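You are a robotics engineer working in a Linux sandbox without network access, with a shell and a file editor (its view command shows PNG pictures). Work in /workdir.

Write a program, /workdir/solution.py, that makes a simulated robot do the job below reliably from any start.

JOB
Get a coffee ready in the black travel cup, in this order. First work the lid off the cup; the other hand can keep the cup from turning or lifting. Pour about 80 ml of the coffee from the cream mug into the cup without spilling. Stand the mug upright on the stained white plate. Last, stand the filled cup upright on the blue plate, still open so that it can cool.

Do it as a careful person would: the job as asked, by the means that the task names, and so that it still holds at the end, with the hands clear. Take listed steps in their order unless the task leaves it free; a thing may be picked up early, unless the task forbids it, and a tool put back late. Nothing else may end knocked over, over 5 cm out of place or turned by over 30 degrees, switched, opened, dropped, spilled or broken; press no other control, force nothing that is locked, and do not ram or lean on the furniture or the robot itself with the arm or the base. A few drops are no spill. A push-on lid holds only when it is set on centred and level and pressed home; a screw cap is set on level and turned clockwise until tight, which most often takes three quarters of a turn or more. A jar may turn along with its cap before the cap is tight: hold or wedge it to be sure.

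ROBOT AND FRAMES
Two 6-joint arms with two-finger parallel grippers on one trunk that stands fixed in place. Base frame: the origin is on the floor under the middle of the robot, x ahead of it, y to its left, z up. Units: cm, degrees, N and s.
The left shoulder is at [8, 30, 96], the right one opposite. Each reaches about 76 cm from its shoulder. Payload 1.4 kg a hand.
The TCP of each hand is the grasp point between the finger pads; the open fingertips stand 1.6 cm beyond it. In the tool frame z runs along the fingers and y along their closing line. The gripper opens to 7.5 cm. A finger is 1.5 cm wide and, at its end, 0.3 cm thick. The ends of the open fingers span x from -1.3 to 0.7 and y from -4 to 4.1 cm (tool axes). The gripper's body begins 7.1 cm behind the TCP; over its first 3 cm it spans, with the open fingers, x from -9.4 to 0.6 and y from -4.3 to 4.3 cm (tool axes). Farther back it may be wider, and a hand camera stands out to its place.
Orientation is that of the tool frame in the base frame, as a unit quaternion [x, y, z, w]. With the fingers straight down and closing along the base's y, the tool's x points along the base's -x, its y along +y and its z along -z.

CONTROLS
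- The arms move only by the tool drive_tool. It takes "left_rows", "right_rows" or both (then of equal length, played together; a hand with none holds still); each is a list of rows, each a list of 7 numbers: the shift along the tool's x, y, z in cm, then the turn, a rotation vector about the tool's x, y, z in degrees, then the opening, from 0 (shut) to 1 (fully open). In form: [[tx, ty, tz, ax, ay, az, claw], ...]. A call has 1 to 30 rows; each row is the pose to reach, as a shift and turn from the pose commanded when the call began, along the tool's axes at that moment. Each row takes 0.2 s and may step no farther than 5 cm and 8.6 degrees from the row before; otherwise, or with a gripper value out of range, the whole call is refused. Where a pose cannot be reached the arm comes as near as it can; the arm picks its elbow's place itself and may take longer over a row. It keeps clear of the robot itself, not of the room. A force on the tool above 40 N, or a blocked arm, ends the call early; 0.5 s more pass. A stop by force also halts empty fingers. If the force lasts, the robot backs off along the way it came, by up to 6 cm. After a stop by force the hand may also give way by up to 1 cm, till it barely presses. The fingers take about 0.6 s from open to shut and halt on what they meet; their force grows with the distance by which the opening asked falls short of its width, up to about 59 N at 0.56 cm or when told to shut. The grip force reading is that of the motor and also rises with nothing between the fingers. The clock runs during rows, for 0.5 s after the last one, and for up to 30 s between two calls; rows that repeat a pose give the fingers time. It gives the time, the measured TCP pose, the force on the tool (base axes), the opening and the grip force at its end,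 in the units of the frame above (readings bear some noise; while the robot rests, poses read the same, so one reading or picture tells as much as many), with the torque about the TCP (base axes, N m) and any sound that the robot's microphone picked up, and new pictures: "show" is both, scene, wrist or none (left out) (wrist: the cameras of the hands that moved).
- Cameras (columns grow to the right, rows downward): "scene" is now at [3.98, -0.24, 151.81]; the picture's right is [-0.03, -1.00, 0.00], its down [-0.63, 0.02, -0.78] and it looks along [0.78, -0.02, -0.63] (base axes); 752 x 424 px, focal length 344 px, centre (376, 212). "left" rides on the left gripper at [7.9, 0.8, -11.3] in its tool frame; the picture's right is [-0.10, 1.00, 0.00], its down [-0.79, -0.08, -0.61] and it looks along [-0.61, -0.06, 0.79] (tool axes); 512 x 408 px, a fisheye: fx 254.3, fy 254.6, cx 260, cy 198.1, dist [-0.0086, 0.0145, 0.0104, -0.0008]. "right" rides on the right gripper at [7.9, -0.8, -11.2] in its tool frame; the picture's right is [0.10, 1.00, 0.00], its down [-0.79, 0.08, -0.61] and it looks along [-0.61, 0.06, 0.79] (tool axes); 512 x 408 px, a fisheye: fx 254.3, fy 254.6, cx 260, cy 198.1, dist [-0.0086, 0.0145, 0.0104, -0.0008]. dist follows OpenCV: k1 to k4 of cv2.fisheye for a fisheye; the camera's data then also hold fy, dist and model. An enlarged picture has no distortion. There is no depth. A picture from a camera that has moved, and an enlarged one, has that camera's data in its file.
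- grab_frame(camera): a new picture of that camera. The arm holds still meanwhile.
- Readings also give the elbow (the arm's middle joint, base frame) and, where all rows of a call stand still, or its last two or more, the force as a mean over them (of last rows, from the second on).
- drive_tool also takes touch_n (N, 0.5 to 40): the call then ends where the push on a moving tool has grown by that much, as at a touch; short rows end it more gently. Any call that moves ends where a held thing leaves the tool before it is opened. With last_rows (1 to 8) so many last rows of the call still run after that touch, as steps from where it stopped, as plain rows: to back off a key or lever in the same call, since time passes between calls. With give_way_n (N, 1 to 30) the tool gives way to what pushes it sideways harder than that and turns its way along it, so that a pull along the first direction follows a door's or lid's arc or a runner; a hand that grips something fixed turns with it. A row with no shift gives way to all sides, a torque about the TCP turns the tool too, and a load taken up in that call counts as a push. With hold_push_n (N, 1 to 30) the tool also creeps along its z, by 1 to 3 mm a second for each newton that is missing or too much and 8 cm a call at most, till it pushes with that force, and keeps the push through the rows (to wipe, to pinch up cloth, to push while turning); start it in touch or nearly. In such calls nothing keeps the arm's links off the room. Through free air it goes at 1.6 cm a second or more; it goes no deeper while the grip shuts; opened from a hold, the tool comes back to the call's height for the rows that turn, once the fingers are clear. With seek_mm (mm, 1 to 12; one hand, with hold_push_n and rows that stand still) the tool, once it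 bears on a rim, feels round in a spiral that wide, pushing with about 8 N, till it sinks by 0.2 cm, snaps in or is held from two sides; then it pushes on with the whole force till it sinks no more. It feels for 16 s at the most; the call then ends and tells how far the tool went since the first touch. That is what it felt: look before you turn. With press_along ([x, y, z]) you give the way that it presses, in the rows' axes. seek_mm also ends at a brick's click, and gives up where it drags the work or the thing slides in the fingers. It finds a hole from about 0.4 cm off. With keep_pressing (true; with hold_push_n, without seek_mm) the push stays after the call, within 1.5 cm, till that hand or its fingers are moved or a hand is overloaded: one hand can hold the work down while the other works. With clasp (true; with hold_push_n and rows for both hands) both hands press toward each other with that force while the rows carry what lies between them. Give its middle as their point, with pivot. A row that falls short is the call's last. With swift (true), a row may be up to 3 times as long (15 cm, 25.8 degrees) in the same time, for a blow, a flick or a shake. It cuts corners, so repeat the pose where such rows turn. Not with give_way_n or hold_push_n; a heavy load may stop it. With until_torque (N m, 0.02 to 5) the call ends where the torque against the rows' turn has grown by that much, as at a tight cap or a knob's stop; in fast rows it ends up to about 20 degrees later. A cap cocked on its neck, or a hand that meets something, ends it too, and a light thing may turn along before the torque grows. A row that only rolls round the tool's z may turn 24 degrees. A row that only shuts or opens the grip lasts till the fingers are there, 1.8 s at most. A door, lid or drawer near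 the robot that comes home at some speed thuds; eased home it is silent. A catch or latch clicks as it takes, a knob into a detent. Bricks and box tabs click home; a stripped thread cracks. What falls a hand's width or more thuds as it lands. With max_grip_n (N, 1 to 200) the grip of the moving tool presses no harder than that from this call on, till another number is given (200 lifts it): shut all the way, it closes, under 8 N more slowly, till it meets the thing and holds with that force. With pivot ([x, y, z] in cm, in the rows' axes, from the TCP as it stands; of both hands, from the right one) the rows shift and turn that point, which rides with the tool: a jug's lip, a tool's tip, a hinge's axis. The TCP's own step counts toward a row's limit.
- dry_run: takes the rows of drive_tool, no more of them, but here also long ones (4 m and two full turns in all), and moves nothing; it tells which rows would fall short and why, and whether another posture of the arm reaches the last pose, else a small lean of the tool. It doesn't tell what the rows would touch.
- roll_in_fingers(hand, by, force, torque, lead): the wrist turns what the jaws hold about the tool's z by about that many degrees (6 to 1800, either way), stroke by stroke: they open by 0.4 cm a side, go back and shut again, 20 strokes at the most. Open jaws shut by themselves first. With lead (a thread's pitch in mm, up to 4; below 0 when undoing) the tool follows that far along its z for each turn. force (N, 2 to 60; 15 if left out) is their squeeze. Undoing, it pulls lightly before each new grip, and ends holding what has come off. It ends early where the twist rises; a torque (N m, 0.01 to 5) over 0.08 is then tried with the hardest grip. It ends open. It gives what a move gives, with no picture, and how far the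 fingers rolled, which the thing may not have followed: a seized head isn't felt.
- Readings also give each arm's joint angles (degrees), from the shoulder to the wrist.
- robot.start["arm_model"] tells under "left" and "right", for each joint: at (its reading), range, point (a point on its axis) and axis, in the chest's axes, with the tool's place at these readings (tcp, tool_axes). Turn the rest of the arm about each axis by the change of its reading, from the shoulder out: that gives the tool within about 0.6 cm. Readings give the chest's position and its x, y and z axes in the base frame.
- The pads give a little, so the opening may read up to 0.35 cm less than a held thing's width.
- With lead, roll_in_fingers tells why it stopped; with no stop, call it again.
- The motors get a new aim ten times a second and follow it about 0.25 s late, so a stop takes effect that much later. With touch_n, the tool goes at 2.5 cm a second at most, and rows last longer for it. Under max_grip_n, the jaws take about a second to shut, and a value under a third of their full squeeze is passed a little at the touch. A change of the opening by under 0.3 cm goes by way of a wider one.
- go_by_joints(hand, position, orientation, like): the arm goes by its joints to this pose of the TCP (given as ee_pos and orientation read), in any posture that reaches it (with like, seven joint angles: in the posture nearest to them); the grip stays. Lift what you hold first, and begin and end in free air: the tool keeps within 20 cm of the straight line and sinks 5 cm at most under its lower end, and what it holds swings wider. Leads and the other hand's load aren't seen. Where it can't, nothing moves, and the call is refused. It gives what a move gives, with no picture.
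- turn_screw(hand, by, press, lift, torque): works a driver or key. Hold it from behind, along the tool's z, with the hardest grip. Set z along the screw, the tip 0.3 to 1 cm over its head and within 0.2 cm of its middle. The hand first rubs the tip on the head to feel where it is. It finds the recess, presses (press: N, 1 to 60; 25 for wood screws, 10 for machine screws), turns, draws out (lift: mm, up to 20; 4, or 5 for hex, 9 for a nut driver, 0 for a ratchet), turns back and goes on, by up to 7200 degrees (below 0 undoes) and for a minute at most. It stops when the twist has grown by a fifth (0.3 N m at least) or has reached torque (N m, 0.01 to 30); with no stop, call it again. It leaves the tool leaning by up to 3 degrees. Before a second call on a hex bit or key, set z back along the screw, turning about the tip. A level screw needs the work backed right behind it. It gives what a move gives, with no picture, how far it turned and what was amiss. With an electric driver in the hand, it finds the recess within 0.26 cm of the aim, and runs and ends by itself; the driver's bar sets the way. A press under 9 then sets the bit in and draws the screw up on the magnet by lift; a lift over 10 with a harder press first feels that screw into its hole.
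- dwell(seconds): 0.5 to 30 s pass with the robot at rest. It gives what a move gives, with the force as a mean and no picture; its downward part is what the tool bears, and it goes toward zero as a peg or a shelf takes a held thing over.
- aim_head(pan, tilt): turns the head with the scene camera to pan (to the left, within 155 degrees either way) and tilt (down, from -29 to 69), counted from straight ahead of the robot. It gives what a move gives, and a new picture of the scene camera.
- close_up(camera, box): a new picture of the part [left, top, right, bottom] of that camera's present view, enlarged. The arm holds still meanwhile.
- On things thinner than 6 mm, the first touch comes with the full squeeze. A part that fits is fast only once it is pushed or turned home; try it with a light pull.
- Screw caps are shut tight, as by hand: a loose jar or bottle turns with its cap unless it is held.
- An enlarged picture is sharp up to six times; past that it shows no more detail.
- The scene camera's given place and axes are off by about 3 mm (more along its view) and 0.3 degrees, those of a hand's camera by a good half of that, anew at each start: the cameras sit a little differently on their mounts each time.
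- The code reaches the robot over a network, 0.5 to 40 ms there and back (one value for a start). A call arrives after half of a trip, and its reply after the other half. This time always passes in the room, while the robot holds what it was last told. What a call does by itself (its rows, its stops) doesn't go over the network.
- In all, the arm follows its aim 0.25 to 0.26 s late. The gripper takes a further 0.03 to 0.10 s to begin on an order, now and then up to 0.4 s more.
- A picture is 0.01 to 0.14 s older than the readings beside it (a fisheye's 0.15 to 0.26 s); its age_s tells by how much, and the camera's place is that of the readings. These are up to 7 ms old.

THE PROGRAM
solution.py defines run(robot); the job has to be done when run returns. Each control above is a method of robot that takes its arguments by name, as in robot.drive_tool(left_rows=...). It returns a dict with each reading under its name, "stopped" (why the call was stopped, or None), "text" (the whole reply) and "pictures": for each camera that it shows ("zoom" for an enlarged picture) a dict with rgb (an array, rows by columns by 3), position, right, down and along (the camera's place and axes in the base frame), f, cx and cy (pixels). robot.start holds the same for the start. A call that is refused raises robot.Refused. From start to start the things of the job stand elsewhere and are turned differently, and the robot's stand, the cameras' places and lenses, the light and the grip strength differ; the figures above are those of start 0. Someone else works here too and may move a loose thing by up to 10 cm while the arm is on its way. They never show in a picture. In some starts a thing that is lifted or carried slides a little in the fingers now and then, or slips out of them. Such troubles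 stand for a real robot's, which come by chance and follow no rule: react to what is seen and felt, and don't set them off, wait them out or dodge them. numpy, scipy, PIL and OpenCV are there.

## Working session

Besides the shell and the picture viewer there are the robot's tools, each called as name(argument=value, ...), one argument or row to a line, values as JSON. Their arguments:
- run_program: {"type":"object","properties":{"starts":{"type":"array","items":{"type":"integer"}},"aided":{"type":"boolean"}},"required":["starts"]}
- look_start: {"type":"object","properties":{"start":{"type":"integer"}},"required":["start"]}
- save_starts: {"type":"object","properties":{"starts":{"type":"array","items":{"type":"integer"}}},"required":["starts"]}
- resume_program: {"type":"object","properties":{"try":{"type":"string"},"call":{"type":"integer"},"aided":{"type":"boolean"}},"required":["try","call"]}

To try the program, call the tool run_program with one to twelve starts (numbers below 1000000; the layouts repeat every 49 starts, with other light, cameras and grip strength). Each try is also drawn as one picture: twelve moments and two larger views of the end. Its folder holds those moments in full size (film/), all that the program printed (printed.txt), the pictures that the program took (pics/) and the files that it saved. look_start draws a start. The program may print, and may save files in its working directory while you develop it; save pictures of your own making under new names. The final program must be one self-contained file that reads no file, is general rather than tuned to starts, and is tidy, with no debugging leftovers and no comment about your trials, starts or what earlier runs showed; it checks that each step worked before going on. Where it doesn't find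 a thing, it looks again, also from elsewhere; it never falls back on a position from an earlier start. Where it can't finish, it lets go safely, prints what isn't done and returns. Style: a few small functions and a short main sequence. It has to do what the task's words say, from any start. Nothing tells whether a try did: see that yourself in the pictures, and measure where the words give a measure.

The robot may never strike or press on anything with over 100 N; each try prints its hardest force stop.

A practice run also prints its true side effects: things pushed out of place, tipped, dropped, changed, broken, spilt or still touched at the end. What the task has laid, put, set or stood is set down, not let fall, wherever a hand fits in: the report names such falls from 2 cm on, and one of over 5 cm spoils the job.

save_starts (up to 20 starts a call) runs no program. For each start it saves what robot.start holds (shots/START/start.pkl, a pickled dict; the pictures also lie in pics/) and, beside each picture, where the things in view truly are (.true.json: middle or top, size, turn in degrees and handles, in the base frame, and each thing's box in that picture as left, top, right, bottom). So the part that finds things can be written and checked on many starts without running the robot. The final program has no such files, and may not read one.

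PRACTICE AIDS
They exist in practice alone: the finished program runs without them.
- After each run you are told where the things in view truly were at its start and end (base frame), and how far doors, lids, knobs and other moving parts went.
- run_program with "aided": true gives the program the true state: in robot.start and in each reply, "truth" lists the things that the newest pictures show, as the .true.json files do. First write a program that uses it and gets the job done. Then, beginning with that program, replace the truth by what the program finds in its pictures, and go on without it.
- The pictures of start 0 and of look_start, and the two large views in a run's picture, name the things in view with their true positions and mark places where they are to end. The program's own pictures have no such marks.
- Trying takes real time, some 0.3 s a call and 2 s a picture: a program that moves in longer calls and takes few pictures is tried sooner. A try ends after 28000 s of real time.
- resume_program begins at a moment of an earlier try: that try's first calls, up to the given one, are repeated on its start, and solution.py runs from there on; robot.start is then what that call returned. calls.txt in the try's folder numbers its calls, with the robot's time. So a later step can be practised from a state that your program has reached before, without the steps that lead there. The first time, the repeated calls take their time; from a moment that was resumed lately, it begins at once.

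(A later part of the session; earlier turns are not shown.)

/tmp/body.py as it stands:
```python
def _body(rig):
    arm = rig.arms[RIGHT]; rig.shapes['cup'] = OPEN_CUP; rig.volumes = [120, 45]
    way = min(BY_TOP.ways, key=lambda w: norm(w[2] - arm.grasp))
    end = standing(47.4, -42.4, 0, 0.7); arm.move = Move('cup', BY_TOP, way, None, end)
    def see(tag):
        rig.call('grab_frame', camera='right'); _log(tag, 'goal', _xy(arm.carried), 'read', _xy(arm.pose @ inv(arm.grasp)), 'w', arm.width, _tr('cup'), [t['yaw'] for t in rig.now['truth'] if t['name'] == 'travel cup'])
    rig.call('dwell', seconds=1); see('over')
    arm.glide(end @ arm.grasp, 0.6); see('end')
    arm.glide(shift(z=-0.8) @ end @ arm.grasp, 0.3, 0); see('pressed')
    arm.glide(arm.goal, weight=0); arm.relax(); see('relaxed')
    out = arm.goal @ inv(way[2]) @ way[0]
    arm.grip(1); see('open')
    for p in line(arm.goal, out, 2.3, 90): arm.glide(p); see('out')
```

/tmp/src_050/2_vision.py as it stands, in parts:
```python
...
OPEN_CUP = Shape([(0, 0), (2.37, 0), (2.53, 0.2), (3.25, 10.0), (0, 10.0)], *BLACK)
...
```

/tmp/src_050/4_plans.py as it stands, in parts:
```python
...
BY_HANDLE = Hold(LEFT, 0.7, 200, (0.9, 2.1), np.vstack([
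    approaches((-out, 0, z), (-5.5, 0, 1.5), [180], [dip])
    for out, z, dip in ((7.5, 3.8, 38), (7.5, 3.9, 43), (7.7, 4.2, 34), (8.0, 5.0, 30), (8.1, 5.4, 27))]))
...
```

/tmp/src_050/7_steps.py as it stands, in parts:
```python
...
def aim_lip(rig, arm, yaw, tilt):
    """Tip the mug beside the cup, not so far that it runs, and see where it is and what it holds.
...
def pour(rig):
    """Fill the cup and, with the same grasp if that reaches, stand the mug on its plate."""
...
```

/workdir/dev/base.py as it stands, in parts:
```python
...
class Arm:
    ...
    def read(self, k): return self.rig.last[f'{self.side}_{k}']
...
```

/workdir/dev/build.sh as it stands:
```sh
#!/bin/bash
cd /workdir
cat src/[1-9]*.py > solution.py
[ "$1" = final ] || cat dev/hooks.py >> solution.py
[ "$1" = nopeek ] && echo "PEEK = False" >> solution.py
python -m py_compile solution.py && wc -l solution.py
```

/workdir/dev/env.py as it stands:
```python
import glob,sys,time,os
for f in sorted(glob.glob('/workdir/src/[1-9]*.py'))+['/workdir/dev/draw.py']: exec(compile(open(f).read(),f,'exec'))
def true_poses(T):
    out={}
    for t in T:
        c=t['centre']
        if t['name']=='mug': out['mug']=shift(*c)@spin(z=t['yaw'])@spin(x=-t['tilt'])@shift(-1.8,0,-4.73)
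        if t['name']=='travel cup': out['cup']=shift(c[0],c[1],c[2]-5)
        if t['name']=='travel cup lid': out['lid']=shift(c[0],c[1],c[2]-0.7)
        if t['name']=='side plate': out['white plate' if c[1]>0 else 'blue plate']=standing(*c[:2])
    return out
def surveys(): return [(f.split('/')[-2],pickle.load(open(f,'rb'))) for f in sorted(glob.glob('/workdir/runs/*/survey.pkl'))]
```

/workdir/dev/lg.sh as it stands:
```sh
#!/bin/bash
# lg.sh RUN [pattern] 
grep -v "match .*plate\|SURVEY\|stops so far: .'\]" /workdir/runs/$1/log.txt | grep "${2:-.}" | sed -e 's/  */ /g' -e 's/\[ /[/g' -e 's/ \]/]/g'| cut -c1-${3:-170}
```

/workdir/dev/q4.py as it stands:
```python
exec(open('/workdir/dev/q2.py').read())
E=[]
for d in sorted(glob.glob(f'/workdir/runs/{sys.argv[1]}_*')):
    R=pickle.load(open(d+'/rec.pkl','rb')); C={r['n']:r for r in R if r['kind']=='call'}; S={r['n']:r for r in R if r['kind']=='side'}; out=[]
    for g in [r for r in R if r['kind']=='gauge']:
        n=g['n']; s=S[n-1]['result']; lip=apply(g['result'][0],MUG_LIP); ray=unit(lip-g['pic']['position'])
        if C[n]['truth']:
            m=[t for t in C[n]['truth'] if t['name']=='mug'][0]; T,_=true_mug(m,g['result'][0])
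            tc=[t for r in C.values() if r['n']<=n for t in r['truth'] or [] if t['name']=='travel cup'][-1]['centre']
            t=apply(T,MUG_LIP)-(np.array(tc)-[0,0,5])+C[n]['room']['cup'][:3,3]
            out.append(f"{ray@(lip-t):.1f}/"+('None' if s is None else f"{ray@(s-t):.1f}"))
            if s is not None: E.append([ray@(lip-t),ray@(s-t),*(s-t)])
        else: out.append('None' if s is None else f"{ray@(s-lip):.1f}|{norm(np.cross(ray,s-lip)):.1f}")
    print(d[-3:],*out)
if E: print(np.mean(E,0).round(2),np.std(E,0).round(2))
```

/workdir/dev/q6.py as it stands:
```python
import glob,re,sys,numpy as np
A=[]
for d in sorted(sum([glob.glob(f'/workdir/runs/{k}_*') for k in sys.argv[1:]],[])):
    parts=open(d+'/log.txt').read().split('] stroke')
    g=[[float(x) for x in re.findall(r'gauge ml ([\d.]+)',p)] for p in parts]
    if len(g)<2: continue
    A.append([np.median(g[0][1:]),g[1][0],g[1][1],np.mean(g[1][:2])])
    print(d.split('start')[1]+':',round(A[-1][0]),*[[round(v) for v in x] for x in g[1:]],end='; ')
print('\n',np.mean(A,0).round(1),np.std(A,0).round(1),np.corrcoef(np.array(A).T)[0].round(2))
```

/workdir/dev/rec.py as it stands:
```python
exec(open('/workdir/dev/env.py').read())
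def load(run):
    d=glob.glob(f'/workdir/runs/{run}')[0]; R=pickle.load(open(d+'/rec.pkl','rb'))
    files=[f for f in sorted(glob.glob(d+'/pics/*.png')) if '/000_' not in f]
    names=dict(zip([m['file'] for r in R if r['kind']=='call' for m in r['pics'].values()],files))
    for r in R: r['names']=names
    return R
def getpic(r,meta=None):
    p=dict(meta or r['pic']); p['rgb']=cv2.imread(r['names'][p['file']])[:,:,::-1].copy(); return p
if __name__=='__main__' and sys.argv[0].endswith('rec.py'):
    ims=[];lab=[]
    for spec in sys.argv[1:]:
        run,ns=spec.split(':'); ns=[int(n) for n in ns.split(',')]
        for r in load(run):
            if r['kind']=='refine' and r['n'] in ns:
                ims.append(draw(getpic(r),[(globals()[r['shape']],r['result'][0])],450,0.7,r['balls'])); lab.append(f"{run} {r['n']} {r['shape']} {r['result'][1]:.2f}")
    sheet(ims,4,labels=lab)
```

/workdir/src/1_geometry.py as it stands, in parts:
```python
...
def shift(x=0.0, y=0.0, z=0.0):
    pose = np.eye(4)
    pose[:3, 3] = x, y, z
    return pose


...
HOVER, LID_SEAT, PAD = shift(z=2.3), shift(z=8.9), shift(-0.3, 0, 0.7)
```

run_program(
  starts=[130,131,132,133,134,135,136,147,154,157,161,162],
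  aided=false,
)

```text
start 130: the program ran to its end; ended at 402 s after 260 calls; force stops 0; side effects: none; picture: runs/050_start130/film.png
truly, at the start (base frame, cm): travel cup middle [46.9, -17.6, 96.4], turned 1.0 degrees; mug middle [57.3, -2.8, 96.1], turned 87.0 degrees; side plate middle [50.9, 21.1, 92.4], turned 79.0 degrees; side plate middle [48.7, -46.0, 92.4], turned 54.0 degrees; travel cup lid middle [46.9, -17.6, 101.0], turned 1.0 degrees; utensil drawer middle [57.6, 21.5, 75.9], slid to 0.0 (shut 0.0, open 38.0); coffee drawer middle [57.6, -43.5, 75.9], slid to 0.0 (shut 0.0, open 38.0); coffee pod middle [66.5, 30.5, 93.6], turned -90.0 degrees; pod jar middle [69.0, 49.0, 97.5], turned -28.0 degrees; coffee pod middle [74.0, 30.5, 93.6], turned -50.0 degrees; food can middle [73.0, 39.0, 96.8], turned -90.0 degrees
truly, at the end (base frame, cm): travel cup middle [49.6, -46.8, 97.0], turned 6.0 degrees; mug middle [49.8, 21.5, 96.8], turned 151.0 degrees; side plate middle [50.9, 21.1, 92.4], turned 79.0 degrees; side plate middle [48.7, -46.0, 92.4], turned 54.0 degrees; pod jar lid middle [69.0, 49.0, 102.8], turned -28.0 degrees
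truly, parts that move: utensil drawer slides from 0 (shut) to 380 (open) mm: 0 at the start, 0 to 0 on the way, 0 at the end; coffee drawer slides from 0 (shut) to 380 (open) mm: 0 at the start, 0 to 0 on the way, 0 at the end
Setback: the mug hangs too loosely in the fingers.
About 82 ml poured.

start 131: the program ran to its end; ended at 326 s after 208 calls; force stops 0; side effects: none; picture: runs/050_start131/film.png
truly, at the start (base frame, cm): travel cup middle [41.6, -4.4, 96.4], turned 113.0 degrees; mug middle [59.1, 7.1, 96.1], turned -121.0 degrees; side plate middle [50.0, 29.8, 92.4], turned -98.0 degrees; side plate middle [47.4, -39.1, 92.4], turned -45.0 degrees; travel cup lid middle [41.6, -4.4, 101.0], turned 113.0 degrees; utensil drawer middle [57.6, 26.5, 75.9], slid to 0.0 (shut 0.0, open 38.0); coffee drawer middle [57.6, -38.5, 75.9], slid to 0.0 (shut 0.0, open 38.0); coffee pod middle [66.5, 35.5, 93.6], turned -90.0 degrees; coffee pod middle [74.0, 35.5, 93.6], turned -50.0 degrees
truly, at the end (base frame, cm): travel cup middle [48.4, -39.0, 97.0], turned 113.0 degrees; mug middle [48.4, 30.1, 96.8], turned 170.0 degrees; side plate middle [50.0, 29.8, 92.4], turned -98.0 degrees; side plate middle [47.4, -39.1, 92.4], turned -45.0 degrees; travel cup lid middle [42.5, 46.0, 92.1], turned 168.0 degrees
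truly, parts that move: utensil drawer slides from 0 (shut) to 380 (open) mm: 0 at the start, 0 to 0 on the way, 0 at the end; coffee drawer slides from 0 (shut) to 380 (open) mm: 0 at the start, 0 to 0 on the way, 0 at the end
About 79 ml poured.

start 132: the program ran to its end; ended at 251 s after 169 calls; force stops 0; side effects: used mug tipped; spilled 118 ml or g; something was spilt; picture: runs/050_start132/film.png
truly, at the start (base frame, cm): travel cup middle [53.5, -6.5, 96.4], turned -63.0 degrees; mug middle [55.9, 10.6, 96.1], turned 169.0 degrees; side plate middle [60.8, 29.9, 92.4], turned 81.0 degrees; side plate middle [56.4, -25.1, 92.4], turned -169.0 degrees; utensil drawer middle [67.6, 31.5, 75.9], slid to 0.0 (shut 0.0, open 38.0); travel cup lid middle [53.5, -6.5, 101.0], turned -63.0 degrees; coffee pod middle [76.5, 40.5, 93.6], turned -90.0 degrees; coffee drawer middle [67.6, -33.5, 75.9], slid to 0.0 (shut 0.0, open 38.0)
truly, at the end (base frame, cm): travel cup middle [52.0, -2.1, 96.4], turned -62.0 degrees; mug middle [69.0, -7.3, 94.5], turned -49.0 degrees; side plate middle [60.8, 29.9, 92.4], turned 81.0 degrees; side plate middle [56.4, -25.1, 92.4], turned -169.0 degrees; travel cup lid middle [54.5, 46.4, 92.1], turned -24.0 degrees
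truly, parts that move: utensil drawer slides from 0 (shut) to 380 (open) mm: 0 at the start, 0 to 0 on the way, 0 at the end; coffee drawer slides from 0 (shut) to 380 (open) mm: 0 at the start, 0 to 0 on the way, 0 at the end
Setback: stopped in row 24 (left hand): the held thing left the tool; the commanded pose is now the measured one.
Setback: the mug is out of reach.
Setback: the mug is out of reach.
Setback: the mug is out of reach.
Setback: the mug is out of reach.
Setback: the mug is out of reach.
About 0 ml poured. Not done: pour the coffee. Not done: stand the mug on the white plate. Not done: stand the cup on the blue plate.

start 133: the program ran to its end; ended at 295 s after 182 calls; force stops 0; side effects: none; picture: runs/050_start133/film.png
truly, at the start (base frame, cm): travel cup middle [47.1, 4.0, 96.4], turned 18.0 degrees; mug middle [60.3, 10.7, 96.1], turned 127.0 degrees; side plate middle [46.9, 36.1, 92.4], turned -10.0 degrees; side plate middle [45.6, -27.9, 92.4], turned -83.0 degrees; travel cup lid middle [47.1, 4.0, 101.0], turned 18.0 degrees; utensil drawer middle [57.6, 31.5, 75.9], slid to 0.0 (shut 0.0, open 38.0); coffee pod middle [66.5, 40.5, 93.6], turned -90.0 degrees
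truly, at the end (base frame, cm): travel cup middle [46.7, -27.4, 97.0], turned 18.0 degrees; mug middle [45.1, 37.7, 96.8], turned 129.0 degrees; side plate middle [46.9, 36.1, 92.4], turned -10.0 degrees; side plate middle [45.6, -27.9, 92.4], turned -83.0 degrees; travel cup lid middle [41.9, 18.9, 92.1], turned 64.0 degrees
truly, parts that move: utensil drawer slides from 0 (shut) to 380 (open) mm: 0 at the start, 0 to 0 on the way, 0 at the end; coffee drawer slides from 0 (shut) to 380 (open) mm: 0 at the start, 0 to 0 on the way, 0 at the end
About 77 ml poured.

start 134: the program ran to its end; ended at 390 s after 251 calls; force stops 0; side effects: none; picture: runs/050_start134/film.png
truly, at the start (base frame, cm): travel cup middle [50.4, -3.9, 96.4], turned -68.0 degrees; mug middle [45.5, 14.2, 96.1], turned -43.0 degrees; side plate middle [48.6, 36.5, 92.4], turned -162.0 degrees; side plate middle [60.4, -23.6, 92.4], turned 161.0 degrees; coffee drawer middle [57.6, -33.5, 75.9], slid to 0.0 (shut 0.0, open 38.0); utensil drawer middle [57.6, 31.5, 75.9], slid to 0.0 (shut 0.0, open 38.0); travel cup lid middle [50.4, -3.9, 101.0], turned -68.0 degrees; coffee pod middle [66.5, 40.5, 93.6], turned -90.0 degrees
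truly, at the end (base frame, cm): travel cup middle [60.5, -23.0, 97.0], turned -69.0 degrees; mug middle [47.6, 35.8, 96.8], turned 180.0 degrees; side plate middle [48.6, 36.5, 92.4], turned -162.0 degrees; side plate middle [60.4, -23.6, 92.4], turned 161.0 degrees; travel cup lid middle [42.4, 18.1, 92.1], turned -49.0 degrees
truly, parts that move: coffee drawer slides from 0 (shut) to 380 (open) mm: 0 at the start, 0 to 0 on the way, 0 at the end; utensil drawer slides from 0 (shut) to 380 (open) mm: 0 at the start, 0 to 0 on the way, 0 at the end
About 81 ml poured.

start 135: the program ran to its end; ended at 280 s after 177 calls; force stops 0; side effects: none; picture: runs/050_start135/film.png
truly, at the start (base frame, cm): travel cup middle [40.8, -10.4, 96.4], turned -121.0 degrees; mug middle [47.7, 4.8, 96.1], turned -175.0 degrees; side plate middle [41.8, 22.3, 92.4], turned 167.0 degrees; side plate middle [45.1, -45.0, 92.4], turned -157.0 degrees; coffee pod middle [61.5, 30.5, 93.6], turned -90.0 degrees; utensil drawer middle [52.6, 21.5, 75.9], slid to 0.0 (shut 0.0, open 38.0); pod jar lid middle [64.0, 49.0, 102.8], turned -28.0 degrees; can lid middle [68.0, 39.0, 102.4], turned -90.0 degrees; travel cup lid middle [40.8, -10.4, 101.0], turned -121.0 degrees; pod jar middle [64.0, 49.0, 97.5], turned -28.0 degrees; food can middle [68.0, 39.0, 96.8], turned -90.0 degrees; coffee drawer middle [52.6, -43.5, 75.9], slid to 0.0 (shut 0.0, open 38.0); coffee pod middle [69.0, 30.5, 93.6], turned -50.0 degrees
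truly, at the end (base frame, cm): travel cup middle [44.4, -42.7, 97.0], turned -92.0 degrees; mug middle [41.0, 21.9, 96.8], turned -178.0 degrees; side plate middle [41.8, 22.3, 92.4], turned 167.0 degrees; side plate middle [45.1, -45.0, 92.4], turned -157.0 degrees; pod jar lid middle [64.0, 49.0, 102.8], turned -28.0 degrees; pod jar middle [64.0, 49.0, 97.5], turned -28.0 degrees; coffee drawer middle [52.6, -43.5, 75.9], slid to 0.0 (shut 0.0, open 38.0); coffee pod middle [61.5, 30.5, 93.6], turned -90.0 degrees; can lid middle [68.0, 39.0, 102.4], turned -90.0 degrees
truly, parts that move: utensil drawer slides from 0 (shut) to 380 (open) mm: 0 at the start, 0 to 0 on the way, 0 at the end; coffee drawer slides from 0 (shut) to 380 (open) mm: 0 at the start, 0 to 0 on the way, 0 at the end
About 81 ml poured.

start 136: the program ran to its end; ended at 383 s after 247 calls; force stops 0; side effects: none; picture: runs/050_start136/film.png
truly, at the start (base frame, cm): travel cup middle [64.3, -8.7, 96.4], turned 3.0 degrees; mug middle [50.9, 14.8, 96.1], turned 95.0 degrees; side plate middle [57.3, 39.2, 92.4], turned -17.0 degrees; side plate middle [56.2, -26.2, 92.4], turned 10.0 degrees; utensil drawer middle [67.6, 31.5, 75.9], slid to 0.0 (shut 0.0, open 38.0); coffee pod middle [76.5, 40.5, 93.6], turned -90.0 degrees; coffee drawer middle [67.6, -33.5, 75.9], slid to 0.0 (shut 0.0, open 38.0); travel cup lid middle [64.3, -8.7, 101.0], turned 3.0 degrees
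truly, at the end (base frame, cm): travel cup middle [57.1, -26.2, 97.0], turned 3.0 degrees; mug middle [55.8, 40.7, 96.8], turned 141.0 degrees; side plate middle [57.3, 39.2, 92.4], turned -17.0 degrees; side plate middle [56.2, -26.2, 92.4], turned 10.0 degrees; travel cup lid middle [53.6, 59.1, 92.1], turned 66.0 degrees
truly, parts that move: utensil drawer slides from 0 (shut) to 380 (open) mm: 0 at the start, 0 to 0 on the way, 0 at the end; coffee drawer slides from 0 (shut) to 380 (open) mm: 0 at the start, 0 to 0 on the way, 0 at the end
About 78 ml poured.

start 147: the program ran to its end; ended at 406 s after 244 calls; force stops 0; side effects: none; picture: runs/050_start147/film.png
truly, at the start (base frame, cm): travel cup middle [61.1, -11.5, 96.4], turned 45.0 degrees; mug middle [57.5, 6.4, 96.1], turned 62.0 degrees; side plate middle [63.7, 34.6, 92.4], turned 0.0 degrees; side plate middle [67.6, -34.8, 92.4], turned -78.0 degrees; travel cup lid middle [61.1, -11.5, 101.0], turned 45.0 degrees; utensil drawer middle [72.6, 26.5, 75.9], slid to 0.0 (shut 0.0, open 38.0); coffee drawer middle [72.6, -38.5, 75.9], slid to 0.0 (shut 0.0, open 38.0); coffee pod middle [81.5, 35.5, 93.6], turned -90.0 degrees
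truly, at the end (base frame, cm): travel cup middle [68.4, -35.8, 97.0], turned 44.0 degrees; mug middle [62.7, 35.6, 96.8], turned 140.0 degrees; side plate middle [63.7, 34.6, 92.4], turned 0.0 degrees; side plate middle [67.6, -34.8, 92.4], turned -78.0 degrees; travel cup lid middle [56.8, 52.5, 92.1], turned 107.0 degrees
truly, parts that move: utensil drawer slides from 0 (shut) to 380 (open) mm: 0 at the start, 0 to 0 on the way, 0 at the end; coffee drawer slides from 0 (shut) to 380 (open) mm: 0 at the start, 0 to 0 on the way, 0 at the end
About 73 ml poured.

start 154: the program ran to its end; ended at 544 s after 353 calls; force stops 0; side effects: none; picture: runs/050_start154/film.png
truly, at the start (base frame, cm): travel cup middle [50.5, -16.4, 96.4], turned -21.0 degrees; mug middle [70.9, 1.5, 96.1], turned -168.0 degrees; side plate middle [56.2, 28.8, 92.4], turned -75.0 degrees; side plate middle [69.6, -27.6, 92.4], turned -174.0 degrees; travel cup lid middle [50.5, -16.4, 101.0], turned -21.0 degrees; coffee drawer middle [67.6, -43.5, 75.9], slid to 0.0 (shut 0.0, open 38.0); utensil drawer middle [67.6, 21.5, 75.9], slid to 0.0 (shut 0.0, open 38.0)
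truly, at the end (base frame, cm): travel cup middle [70.5, -27.6, 97.0], turned -32.0 degrees; mug middle [54.3, 30.1, 96.8], turned 149.0 degrees; side plate middle [56.2, 28.8, 92.4], turned -75.0 degrees; side plate middle [69.6, -27.6, 92.4], turned -174.0 degrees; travel cup lid middle [62.4, 47.2, 92.1], turned 65.0 degrees
truly, parts that move: coffee drawer slides from 0 (shut) to 380 (open) mm: 0 at the start, 0 to 0 on the way, 0 at the end; utensil drawer slides from 0 (shut) to 380 (open) mm: 0 at the start, 0 to 0 on the way, 0 at the end
Setback: stopped in row 9 (left hand): the held thing left the tool; the commanded pose is now the measured one.
Setback: the mug hangs too loosely in the fingers.
Setback: the cup has slipped out of the fingers.
Setback: stopped in row 1 (right hand): the held thing left the tool; the commanded pose is now the measured one.
Setback: the cup hangs too loosely in the fingers.
About 80 ml poured.

start 157: the program ran to its end; ended at 338 s after 209 calls; force stops 0; side effects: none; picture: runs/050_start157/film.png
truly, at the start (base frame, cm): travel cup middle [46.3, -7.9, 96.4], turned 108.0 degrees; mug middle [58.4, 3.4, 96.1], turned -94.0 degrees; side plate middle [48.2, 24.9, 92.4], turned -134.0 degrees; side plate middle [52.1, -38.8, 92.4], turned 98.0 degrees; travel cup lid middle [46.3, -7.9, 101.0], turned 108.0 degrees; coffee drawer middle [57.6, -43.5, 75.9], slid to 0.0 (shut 0.0, open 38.0); utensil drawer middle [57.6, 21.5, 75.9], slid to 0.0 (shut 0.0, open 38.0); coffee pod middle [66.5, 30.5, 93.6], turned -90.0 degrees; pod jar middle [69.0, 49.0, 97.5], turned -28.0 degrees; pod jar lid middle [69.0, 49.0, 102.8], turned -28.0 degrees; food can middle [73.0, 39.0,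 96.8], turned -90.0 degrees
truly, at the end (base frame, cm): travel cup middle [52.9, -40.0, 97.0], turned 110.0 degrees; mug middle [47.2, 24.3, 96.8], turned -169.0 degrees; side plate middle [48.2, 24.9, 92.4], turned -134.0 degrees; side plate middle [52.1, -38.8, 92.4], turned 98.0 degrees; travel cup lid middle [56.6, 41.3, 92.1], turned 145.0 degrees
truly, parts that move: coffee drawer slides from 0 (shut) to 380 (open) mm: 0 at the start, 0 to 0 on the way, 0 at the end; utensil drawer slides from 0 (shut) to 380 (open) mm: 0 at the start, 0 to 0 on the way, 0 at the end
About 80 ml poured.

start 161: the program ran to its end; ended at 350 s after 223 calls; force stops 0; side effects: none; picture: runs/050_start161/film.png
truly, at the start (base frame, cm): travel cup middle [60.1, -8.9, 96.4], turned 143.0 degrees; mug middle [73.3, 7.8, 96.1], turned 159.0 degrees; side plate middle [62.0, 30.9, 92.4], turned -65.0 degrees; side plate middle [65.2, -37.1, 92.4], turned 68.0 degrees; travel cup lid middle [60.1, -8.9, 101.0], turned 143.0 degrees; utensil drawer middle [72.6, 26.5, 75.9], slid to 0.0 (shut 0.0, open 38.0); coffee drawer middle [72.6, -38.5, 75.9], slid to 0.0 (shut 0.0, open 38.0); coffee pod middle [81.5, 35.5, 93.6], turned -90.0 degrees
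truly, at the end (base frame, cm): travel cup middle [65.4, -37.3, 97.0], turned 144.0 degrees; mug middle [60.9, 32.2, 96.8], turned 161.0 degrees; side plate middle [62.0, 30.9, 92.4], turned -65.0 degrees; side plate middle [65.2, -37.1, 92.4], turned 68.0 degrees; travel cup lid middle [56.9, 49.6, 92.1], turned -176.0 degrees
truly, parts that move: utensil drawer slides from 0 (shut) to 380 (open) mm: 0 at the start, 0 to 0 on the way, 0 at the end; coffee drawer slides from 0 (shut) to 380 (open) mm: 0 at the start, 0 to 0 on the way, 0 at the end
About 78 ml poured.

start 162: the program ran to its end; ended at 520 s after 327 calls; force stops 0; side effects: none; picture: runs/050_start162/film.png
truly, at the start (base frame, cm): travel cup middle [59.2, 0.2, 96.4], turned 114.0 degrees; mug middle [42.1, 4.9, 96.1], turned -36.0 degrees; side plate middle [43.1, 26.8, 92.4], turned -91.0 degrees; side plate middle [50.3, -27.7, 92.4], turned 52.0 degrees; coffee pod middle [61.5, 35.5, 93.6], turned -90.0 degrees; utensil drawer middle [52.6, 26.5, 75.9], slid to 0.0 (shut 0.0, open 38.0); coffee pod middle [69.0, 35.5, 93.6], turned -50.0 degrees; can lid middle [68.0, 44.0, 102.4], turned -90.0 degrees; food can middle [68.0, 44.0, 96.8], turned -90.0 degrees; coffee drawer middle [52.6, -38.5, 75.9], slid to 0.0 (shut 0.0, open 38.0); travel cup lid middle [59.2, 0.2, 101.0], turned 114.0 degrees; pod jar lid middle [64.0, 54.0, 102.8], turned -28.0 degrees; pod jar middle [64.0, 54.0, 97.5], turned -28.0 degrees; dish brush middle [63.5, -58.5, 93.4], turned -90.0 degrees; cereal bowl middle [74.0, 24.0, 94.8], turned -90.0 degrees
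truly, at the end (base frame, cm): travel cup middle [50.7, -28.4, 97.0], turned 132.0 degrees; mug middle [42.3, 26.1, 96.8], turned -174.0 degrees; side plate middle [43.1, 26.8, 92.4], turned -91.0 degrees; side plate middle [50.3, -27.7, 92.4], turned 52.0 degrees; pod jar lid middle [64.0, 54.0, 102.8], turned -28.0 degrees; travel cup lid middle [39.0, -15.0, 92.1], turned -150.0 degrees; coffee pod middle [61.5, 35.5, 93.6], turned -90.0 degrees; pod jar middle [64.0, 54.0, 97.5], turned -28.0 degrees; can lid middle [68.0, 44.0, 102.4], turned -90.0 degrees; dish brush middle [63.5, -58.5, 93.4], turned -90.0 degrees
truly, parts that move: utensil drawer slides from 0 (shut) to 380 (open) mm: 0 at the start, 0 to 0 on the way, 0 at the end; coffee drawer slides from 0 (shut) to 380 (open) mm: 0 at the start, 0 to 0 on the way, 0 at the end
Setback: the mug hangs too loosely in the fingers.
About 83 ml poured.
```

```bash
cd /workdir && python dev/q6.py 050; python dev/q4.py 050 | grep None
```

```text
130: 119 [37, 38]; 131: 120 [41, 41]; 133: 124 [46, 47]; 134: 125 [42, 44]; 135: 122 [41, 40]; 136: 123 [45, 46]; 147: 120 [46, 46]; 154: 121 [41, 42]; 157: 123 [44, 43]; 161: 120 [46, 41]; 162: 122 [40, 38]; 
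 [121.6  42.6  42.4  42.5] [1.8 3.  3.  2.9] [1.   0.24 0.41 0.34]
```

```bash
cd /workdir; dev/lg.sh 050_start132 | grep -B16 -A3 "left the tool" | cut -c1-160; echo; dev/lg.sh 050_start154 'TAKE\|note\|SETBACK\|hang\|release\|stroke' 120
```

```text
[78] parted right cup w 5.79 goal (51.1,-1.7,0.0;-0) read (51.1,-2.0,0.4;-0) 
[79] release right cup w 5.79 goal (51.1,-1.7,0.0;-0) read (51.1,-1.9,0.5;-0) 
[88] carried left lid w 7.05 goal (52.9,46.5,3.3;36) read (53.0,46.6,3.4;36) 
[90] release left lid w 7.05 goal (52.9,46.5,0.2;36) read (53.3,46.8,0.7;36) 
[101] match cup (51.0,-2.1,0.0;0) [0.56, 0.91] 
[102] match mug (57.2,10.4,0.0;168) [0.68] 
[103] match lid (54.0,46.5,0.0;0) [0.96] 
[103] TAKE mug BY_HANDLE 1 h-12/d38 (57.2,10.4,0.0;168) > None q [-25. 13. 110. 6. 10. -8.]
[107] confirm ('cup', 'mug') [0.92, 0.71] [0.0, 0.07]
[110] sight left mug 0.95 d [0.73 -0.5 1.32] turn [0.6 -0.2 -0.] cam [0.07] 
[113] sight left mug 0.94 d [0.08 0.14 -0.15] turn [0.2 -0. -0.] cam [0.05] 
[115] taken w 1.39 off [-0.13 -0.05 -0.04] trim [0. 0. 0. 0. 0. 0.] q3 106.0
[118] hang [-0.4 0.1 0.5] [-1. -0. 1.] mug 0.9 read (57.3,10.3,2.5;167)
[119] confirm ('cup',) [0.73] [0.0]
[121] confirm ('cup',) [0.69] [0.0]
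[123] hang [-0.4 0. 0.6] [-0. -0. 0.] mug 1.0 read (57.7,7.9,2.5;147)
[124] note ['stopped in row 24 (left hand): the held thing left the tool; the commanded pose is now the measured one']
[125] release left mug w 0.0 goal (66.4,1.8,11.5;108) read (66.4,1.8,11.5;108) 
[136] match cup (51.5,-2.1,0.0;0) [0.2, 0.55] 
[137] match mug NO (58.4,-10.4,0.0;0) [0.22] 

[11] TAKE mug BY_HANDLE 1 h-10/d30 (72.9,-0.6,0.0;170) > (64.0,2.0,0.0;170) q [-30. 52. 52. 18. 17. -10.]
[27] hang NONE mug 0.42 read (73.4,-1.0,3.5;169)
[28] note ['stopped in row 9 (left hand): the held thing left the tool; the commanded pose is now the measured one']
[29] release left mug w 0.02 goal (72.3,-0.8,8.4;170) read (72.3,-0.8,8.4;170) 
[41] TAKE mug BY_HANDLE 1 h-34/d30 (74.4,0.4,0.0;146) > (62.0,-1.0,0.0;155) q [-20. 53. 49. 18. -12. 7.]
[57] hang [0.1 -1. -0.6] [-1. 21. 3.] mug 0.94 read (75.0,-0.0,3.1;146)
[59] hang [0.1 -1. -0.6] [-1. 21. 3.] mug 0.94 read (75.0,-0.0,3.1;146)
[61] release left mug w 1.39 goal (74.4,0.4,-0.8;146) read (75.2,-0.3,2.0;146) 
[73] TAKE mug BY_HANDLE 1 h-37/d30 (73.3,-0.0,0.0;143) > (62.0,-1.0,0.0;155) q [-19. 52. 52. 17. -15. 9.]
[92] hang [0.1 -0. -1.] [-0. 7. 0.] mug 0.95 read (73.0,-0.2,1.9;143)
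[95] hang [0.2 -0. -0.5] [0. 1. -0.] mug 0.99 read (61.7,-1.1,2.0;154)
[97] release left mug w 1.36 goal (62.0,-1.0,-0.8;155) read (61.7,-1.0,-0.4;154) 
[109] TAKE cup BY_WAIST -1 h82/d46 (50.4,-16.0,0.0;0) > None q [-1. 35. 82. 56. 44. 100.]
[126] TAKE cup BY_LID 1 h-75/d20 (50.4,-16.0,0.0;0) > None q [-38. 43. 64. 8. -34. 14.]
[141] note ['heard: pop']
[144] release right cup w 5.55 goal (50.4,-16.0,0.0;0) read (50.2,-15.7,-0.2;-0) 
[155] release left lid w 7.06 goal (61.6,46.5,0.6;86) read (62.1,46.6,1.3;86) 
[167] TAKE mug BY_HANDLE 1 h-29/d38 (62.1,-1.4,0.0;151) > None q [-29. 32. 83. 13. -0. 0.]
[184] hang [0.3 -0. -0.3] [-0. 2. 0.] mug 0.96 read (61.7,-1.4,2.0;150)
[189] hang [0.3 0. -0.3] [-0. 3. 0.] mug 0.99 read (56.3,-5.6,2.0;147)
[193] hang [0.2 -0.1 -0.] [-0. 2. 0.] mug 0.99 read (63.9,-11.0,8.8;108)
[198] hang [0.2 -0.1 -0.] [-0. 2. 0.] mug 0.97 read (64.6,-11.9,9.3;104)
[203] hang [0.2 -0.1 -0.] [-0. 2. 0.] mug 0.96 read (65.2,-11.7,9.0;105)
[208] hang [0.2 -0.1 -0.] [-0. 2. 0.] mug 0.99 read (64.9,-11.7,9.4;105)
[213] hang [0.2 -0.1 -0.4] [-0. 7. 0.] mug 0.97 read (65.1,-11.8,9.8;105)
[215] stroke [52. 121.3 80.] peak 82.5
[220] hang [0.2 -0.1 -0.] [-0. 3. 0.] mug 0.97 read (65.5,-11.5,10.1;105)
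[225] hang [0.2 -0.1 -0.] [-0. 2. 0.] mug 0.96 read (65.3,-11.7,10.9;105)
[230] hang [0.2 -0.1 -0.1] [0. 3. -0.] mug 0.99 read (56.3,-5.5,2.8;147)
[233] hang [0.2 -0.1 0.] [-0. 2. 0.] mug 0.99 read (56.1,13.5,4.8;148)
[237] hang [0.2 -0.1 -0.1] [-0. 3. 0.] mug 0.99 read (55.8,28.7,4.5;150)
[239] release left mug w 1.33 goal (56.1,29.0,-0.1;150) read (56.5,28.7,0.9;150) 
[252] TAKE cup BY_TOP -1 h0/d25 (50.5,-15.8,0.0;0) > (69.7,-27.3,0.7;0) q [24. 5. 119. -8. -22. 11.]
[267] hang [-0. -0. -0.] [-0. -1. 0.] cup 0.84 read (50.6,-15.8,2.7;0)
[268] release right cup w 4.12 goal (55.3,-18.7,3.3;0) read (56.0,-18.6,4.7;0) 
[269] note ['stopped in row 1 (right hand): the held thing left the tool; the commanded pose is now the measured one']
[270] SETBACK in release stopped in row 1 (right hand): the held thing left the tool; the commanded pose is now the meas
[270] release right cup w 0.01 goal (56.1,-18.6,4.8;0) read (56.1,-18.6,4.8;0) 
[283] TAKE cup BY_TOP -1 h0/d25 (56.3,-19.0,0.0;0) > (69.7,-27.3,0.7;0) q [16. 14. 109. -7. -15. 7.]
[299] hang [0.7 -0. 2.6] [0. -1. -0.] cup 0.85 read (56.5,-19.0,2.9;0)
[301] hang [-0. -0. 0.] [0. -1. -0.] cup 0.85 read (55.9,-19.0,0.3;0)
[302] release right cup w 6.34 goal (55.6,-19.0,-0.8;0) read (55.9,-18.8,-0.0;0) 
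[315] TAKE cup BY_TOP -1 h0/d25 (55.9,-18.9,0.0;0) > (69.7,-27.3,0.7;0) q [17. 13. 110. -8. -15. 7.]
[331] hang [0.2 -0. 0.] [0. -1. -0.] cup 0.83 read (56.0,-19.0,2.3;0)
[334] hang [0.2 0. 0.] [0. -1. -0.] cup 0.81 read (56.0,-19.1,3.7;0)
[338] hang [0.2 -0. 0.] [0. -1. -0.] cup 0.84 read (69.9,-27.5,4.5;-0)
[340] release right cup w 6.27 goal (69.7,-27.3,-0.1;0) read (70.5,-27.4,0.6;0) 
```

View /workdir/runs/050_start132/film.png

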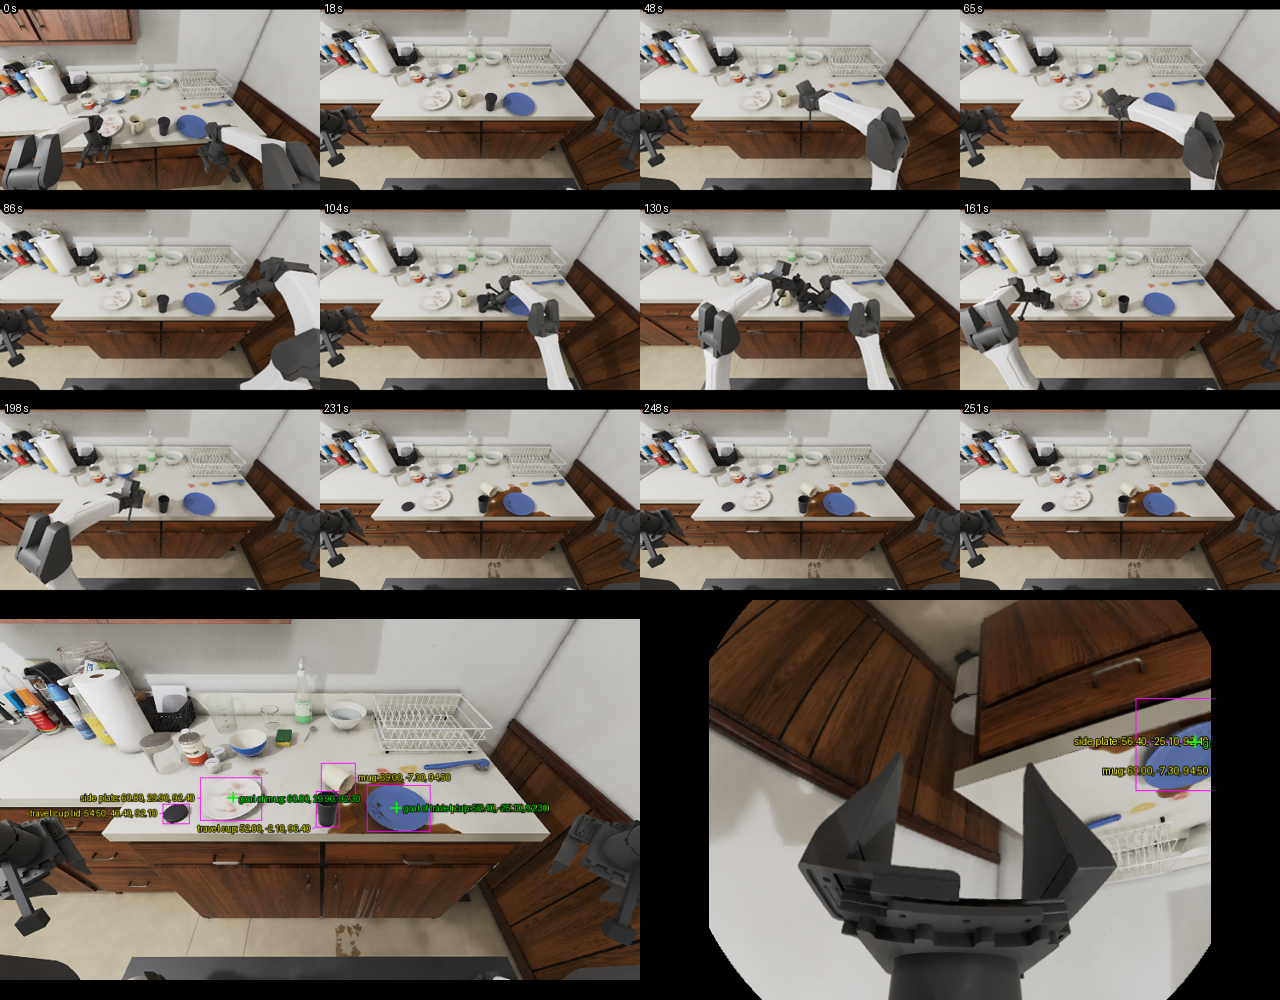

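```bash
cd /workdir && cat > dev/q7.py <<'EOF'
exec(open('/workdir/dev/rec.py').read())
rows=[]
for d in sorted(sum([glob.glob(f'/workdir/runs/{k}_*') for k in ('046','047','050')],[])):
    R=pickle.load(open(d+'/rec.pkl','rb')); C={r['n']:r for r in R if r['kind']=='call'}
    S=[r['n'] for r in R if r['kind']=='side'] or [124]
    h=[r for r in R if r['kind']=='hang' and r['n']<S[0]][-1]; now=C[h['n']]['now']
    rows.append((now['left_grasp_force'],d.split('start')[1],now['left_gripper_width'],(inv(h['result'])@PAD)[:3,3].round(1)))
for r in sorted(rows,key=lambda r:r[0]): print(*r,end=' | ')
EOF
python dev/q7.py | sed -e 's/  */ /g'; echo; sed -n 121,126p runs/050_start132/calls.txt
```

```text
50.3 111 1.37 [7.1 0.1 3.5] | 50.5 134 1.38 [ 6.9 -0. 3.5] | 50.8 121 1.37 [6.5 0.1 3.8] | 51.7 120 1.39 [6.4 0.1 3.5] | 51.7 126 1.37 [ 6.5 -0.1 3.8] | 51.8 119 1.38 [ 6.7 -0.1 3.6] | 52.0 130 1.38 [6.3 0. 3.9] | 52.5 110 1.39 [ 6.6 -0.1 3.5] | 52.5 118 1.38 [7.1 0.1 3.7] | 52.6 129 1.4 [6.3 0. 3.5] | 52.7 125 1.37 [6.9 0. 3.3] | 53.1 136 1.38 [6.3 0. 3.7] | 53.4 76 1.36 [6.4 0.1 3.5] | 54.6 127 1.35 [6.9 0. 3.3] | 54.8 131 1.37 [6.6 0.1 3.7] | 55.6 123 1.38 [6.5 0.3 4. ] | 55.7 162 1.38 [6.8 0.1 3.5] | 55.9 124 1.36 [6.7 0. 3.6] | 56.0 135 1.36 [6.4 0. 3.4] | 56.2 99 1.37 [6.3 0.1 3.8] | 57.6 122 1.38 [6.4 0. 3.8] | 58.0 107 1.35 [ 6.4 -0. 3.6] | 58.3 116 1.36 [6.2 0. 3.4] | 58.5 63 1.41 [ 7.2 -0.1 3.9] | 58.7 112 1.39 [6.7 0.1 3.8] | 58.7 161 1.37 [6.8 0. 4. ] | 59.1 128 1.35 [6.5 0.1 3.7] | 59.3 147 1.37 [ 6.6 -0. 3.1] | 59.9 108 1.39 [7.1 0.1 3.4] | 59.9 132 1.38 [6.3 0. 4.2] | 60.1 157 1.34 [ 6.5 -0. 3.9] | 60.2 133 1.37 [6.2 0.1 3.9] | 60.3 154 1.33 [7. 0. 3.3] | 60.4 115 1.38 [ 6.5 -0. 3.6] | 
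121 203.1 s close_up
122 204.6 s dwell
123 204.6 s grab_frame
124 210.7 s drive_tool
125 212.7 s dwell
126 214.3 s drive_tool
```

```bash
cd /workdir && cat > dev/b23.py <<'EOF'
def _body(rig):
    rig.shapes['cup'] = OPEN_CUP
    BY_HANDLE.ways[:] = BY_HANDLE.ways @ shift(z=-0.6)
    def fill(rig, arm, yaw):
        aim_lip(rig, arm, yaw, 38); aim_lip(rig, arm, yaw, 48)
        raise KeyError('stop here')
    globals()['fill'] = fill
    pour(rig)
EOF
python dev/mkres.py 050_start132 103 dev/b23.py nopeek
```

```text
1431 solution.py
```

resume_program(
  try="050_start132",
  call=103,
  aided=true,
)

```text
start 132: the program ran to its end; ended at 213 s after 22 calls; force stops 0; side effects: used mug tipped; spilled 115 ml or g; something was spilt; picture: runs/051_start132/film.png
truly, at the start (base frame, cm): travel cup middle [53.5, -6.5, 96.4], turned -63.0 degrees; mug middle [55.9, 10.6, 96.1], turned 169.0 degrees; side plate middle [60.8, 29.9, 92.4], turned 81.0 degrees; side plate middle [56.4, -25.1, 92.4], turned -169.0 degrees; utensil drawer middle [67.6, 31.5, 75.9], slid to 0.0 (shut 0.0, open 38.0); travel cup lid middle [53.5, -6.5, 101.0], turned -63.0 degrees; coffee pod middle [76.5, 40.5, 93.6], turned -90.0 degrees; coffee drawer middle [67.6, -33.5, 75.9], slid to 0.0 (shut 0.0, open 38.0)
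truly, at the end (base frame, cm): travel cup middle [50.4, -2.0, 96.4], turned -63.0 degrees; mug middle [58.1, -1.3, 96.6], turned 150.0 degrees; side plate middle [60.8, 29.9, 92.4], turned 81.0 degrees; side plate middle [56.4, -25.1, 92.4], turned -169.0 degrees; cereal bowl middle [89.0, 29.0, 94.8], turned -90.0 degrees; coffee pod middle [76.5, 40.5, 93.6], turned -90.0 degrees; utensil drawer middle [67.6, 31.5, 75.9], slid to 0.0 (shut 0.0, open 38.0); sponge middle [98.0, 16.0, 93.0]; coffee pod middle [84.0, 40.5, 93.6], turned -50.0 degrees
truly, parts that move: utensil drawer slides from 0 (shut) to 380 (open) mm: 0 at the start, 0 to 0 on the way, 0 at the end; coffee drawer slides from 0 (shut) to 380 (open) mm: 0 at the start, 0 to 0 on the way, 0 at the end
_path>.Setback: stopped in row 24 (left hand): the held thing left the tool; the commanded pose is now the measured one
```

```bash
cd /workdir && dev/lg.sh 051_start132 . 150 | head -20
```

```text
[0] TAKE mug BY_HANDLE 1 h-12/d38 (57.2,10.4,0.0;168) > None q [-25. 11. 111. 7. 11. -8.]
[4] confirm ('cup', 'mug') [0.93, 0.7] [0.0, 0.09]
[7] sight left mug 0.88 d [0.14 -0.33 1.17] turn [1.2 0.4 0.] cam [0.07] true [57.7 10.3 91.4] yaw 169.0 tilt 0 foot 0.0
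[10] sight left mug 0.98 d [0.63 -0.01 0.01] turn [-0.2 -0.3 -0.] cam [0.06] true [57.7 10.3 91.4] yaw 169.0 tilt 0 foot 0.0
[12] taken w 1.4 off [-0.05 -0.08 -0.05] trim [0. 0. 0. 0. 0. 0.] q3 106.0
[15] hang [-0.1 0. 0.5] [-1. 0. 1.] mug 0.86 read (57.4,10.2,2.5;168)
[16] confirm ('cup',) [0.72] [0.0]
[18] confirm ('cup',) [0.69] [0.0]
[20] hang [-0.3 0. 0.5] [0. -0. -0.] mug 0.97 read (57.7,7.8,2.6;147)
[21] note ['stopped in row 24 (left hand): the held thing left the tool; the commanded pose is now the measured one']
[22] Traceback (most recent call last):
 File "solution.py", line 1425, in run
 _run(robot)
 ~~~~^^^^^^^
 File "solution.py", line 1441, in _run
 _body(rig)
 ~~~~~^^^^^
 File "solution.py", line 1449, in _body
 pour(rig)
 ~~~~^^^^^
```

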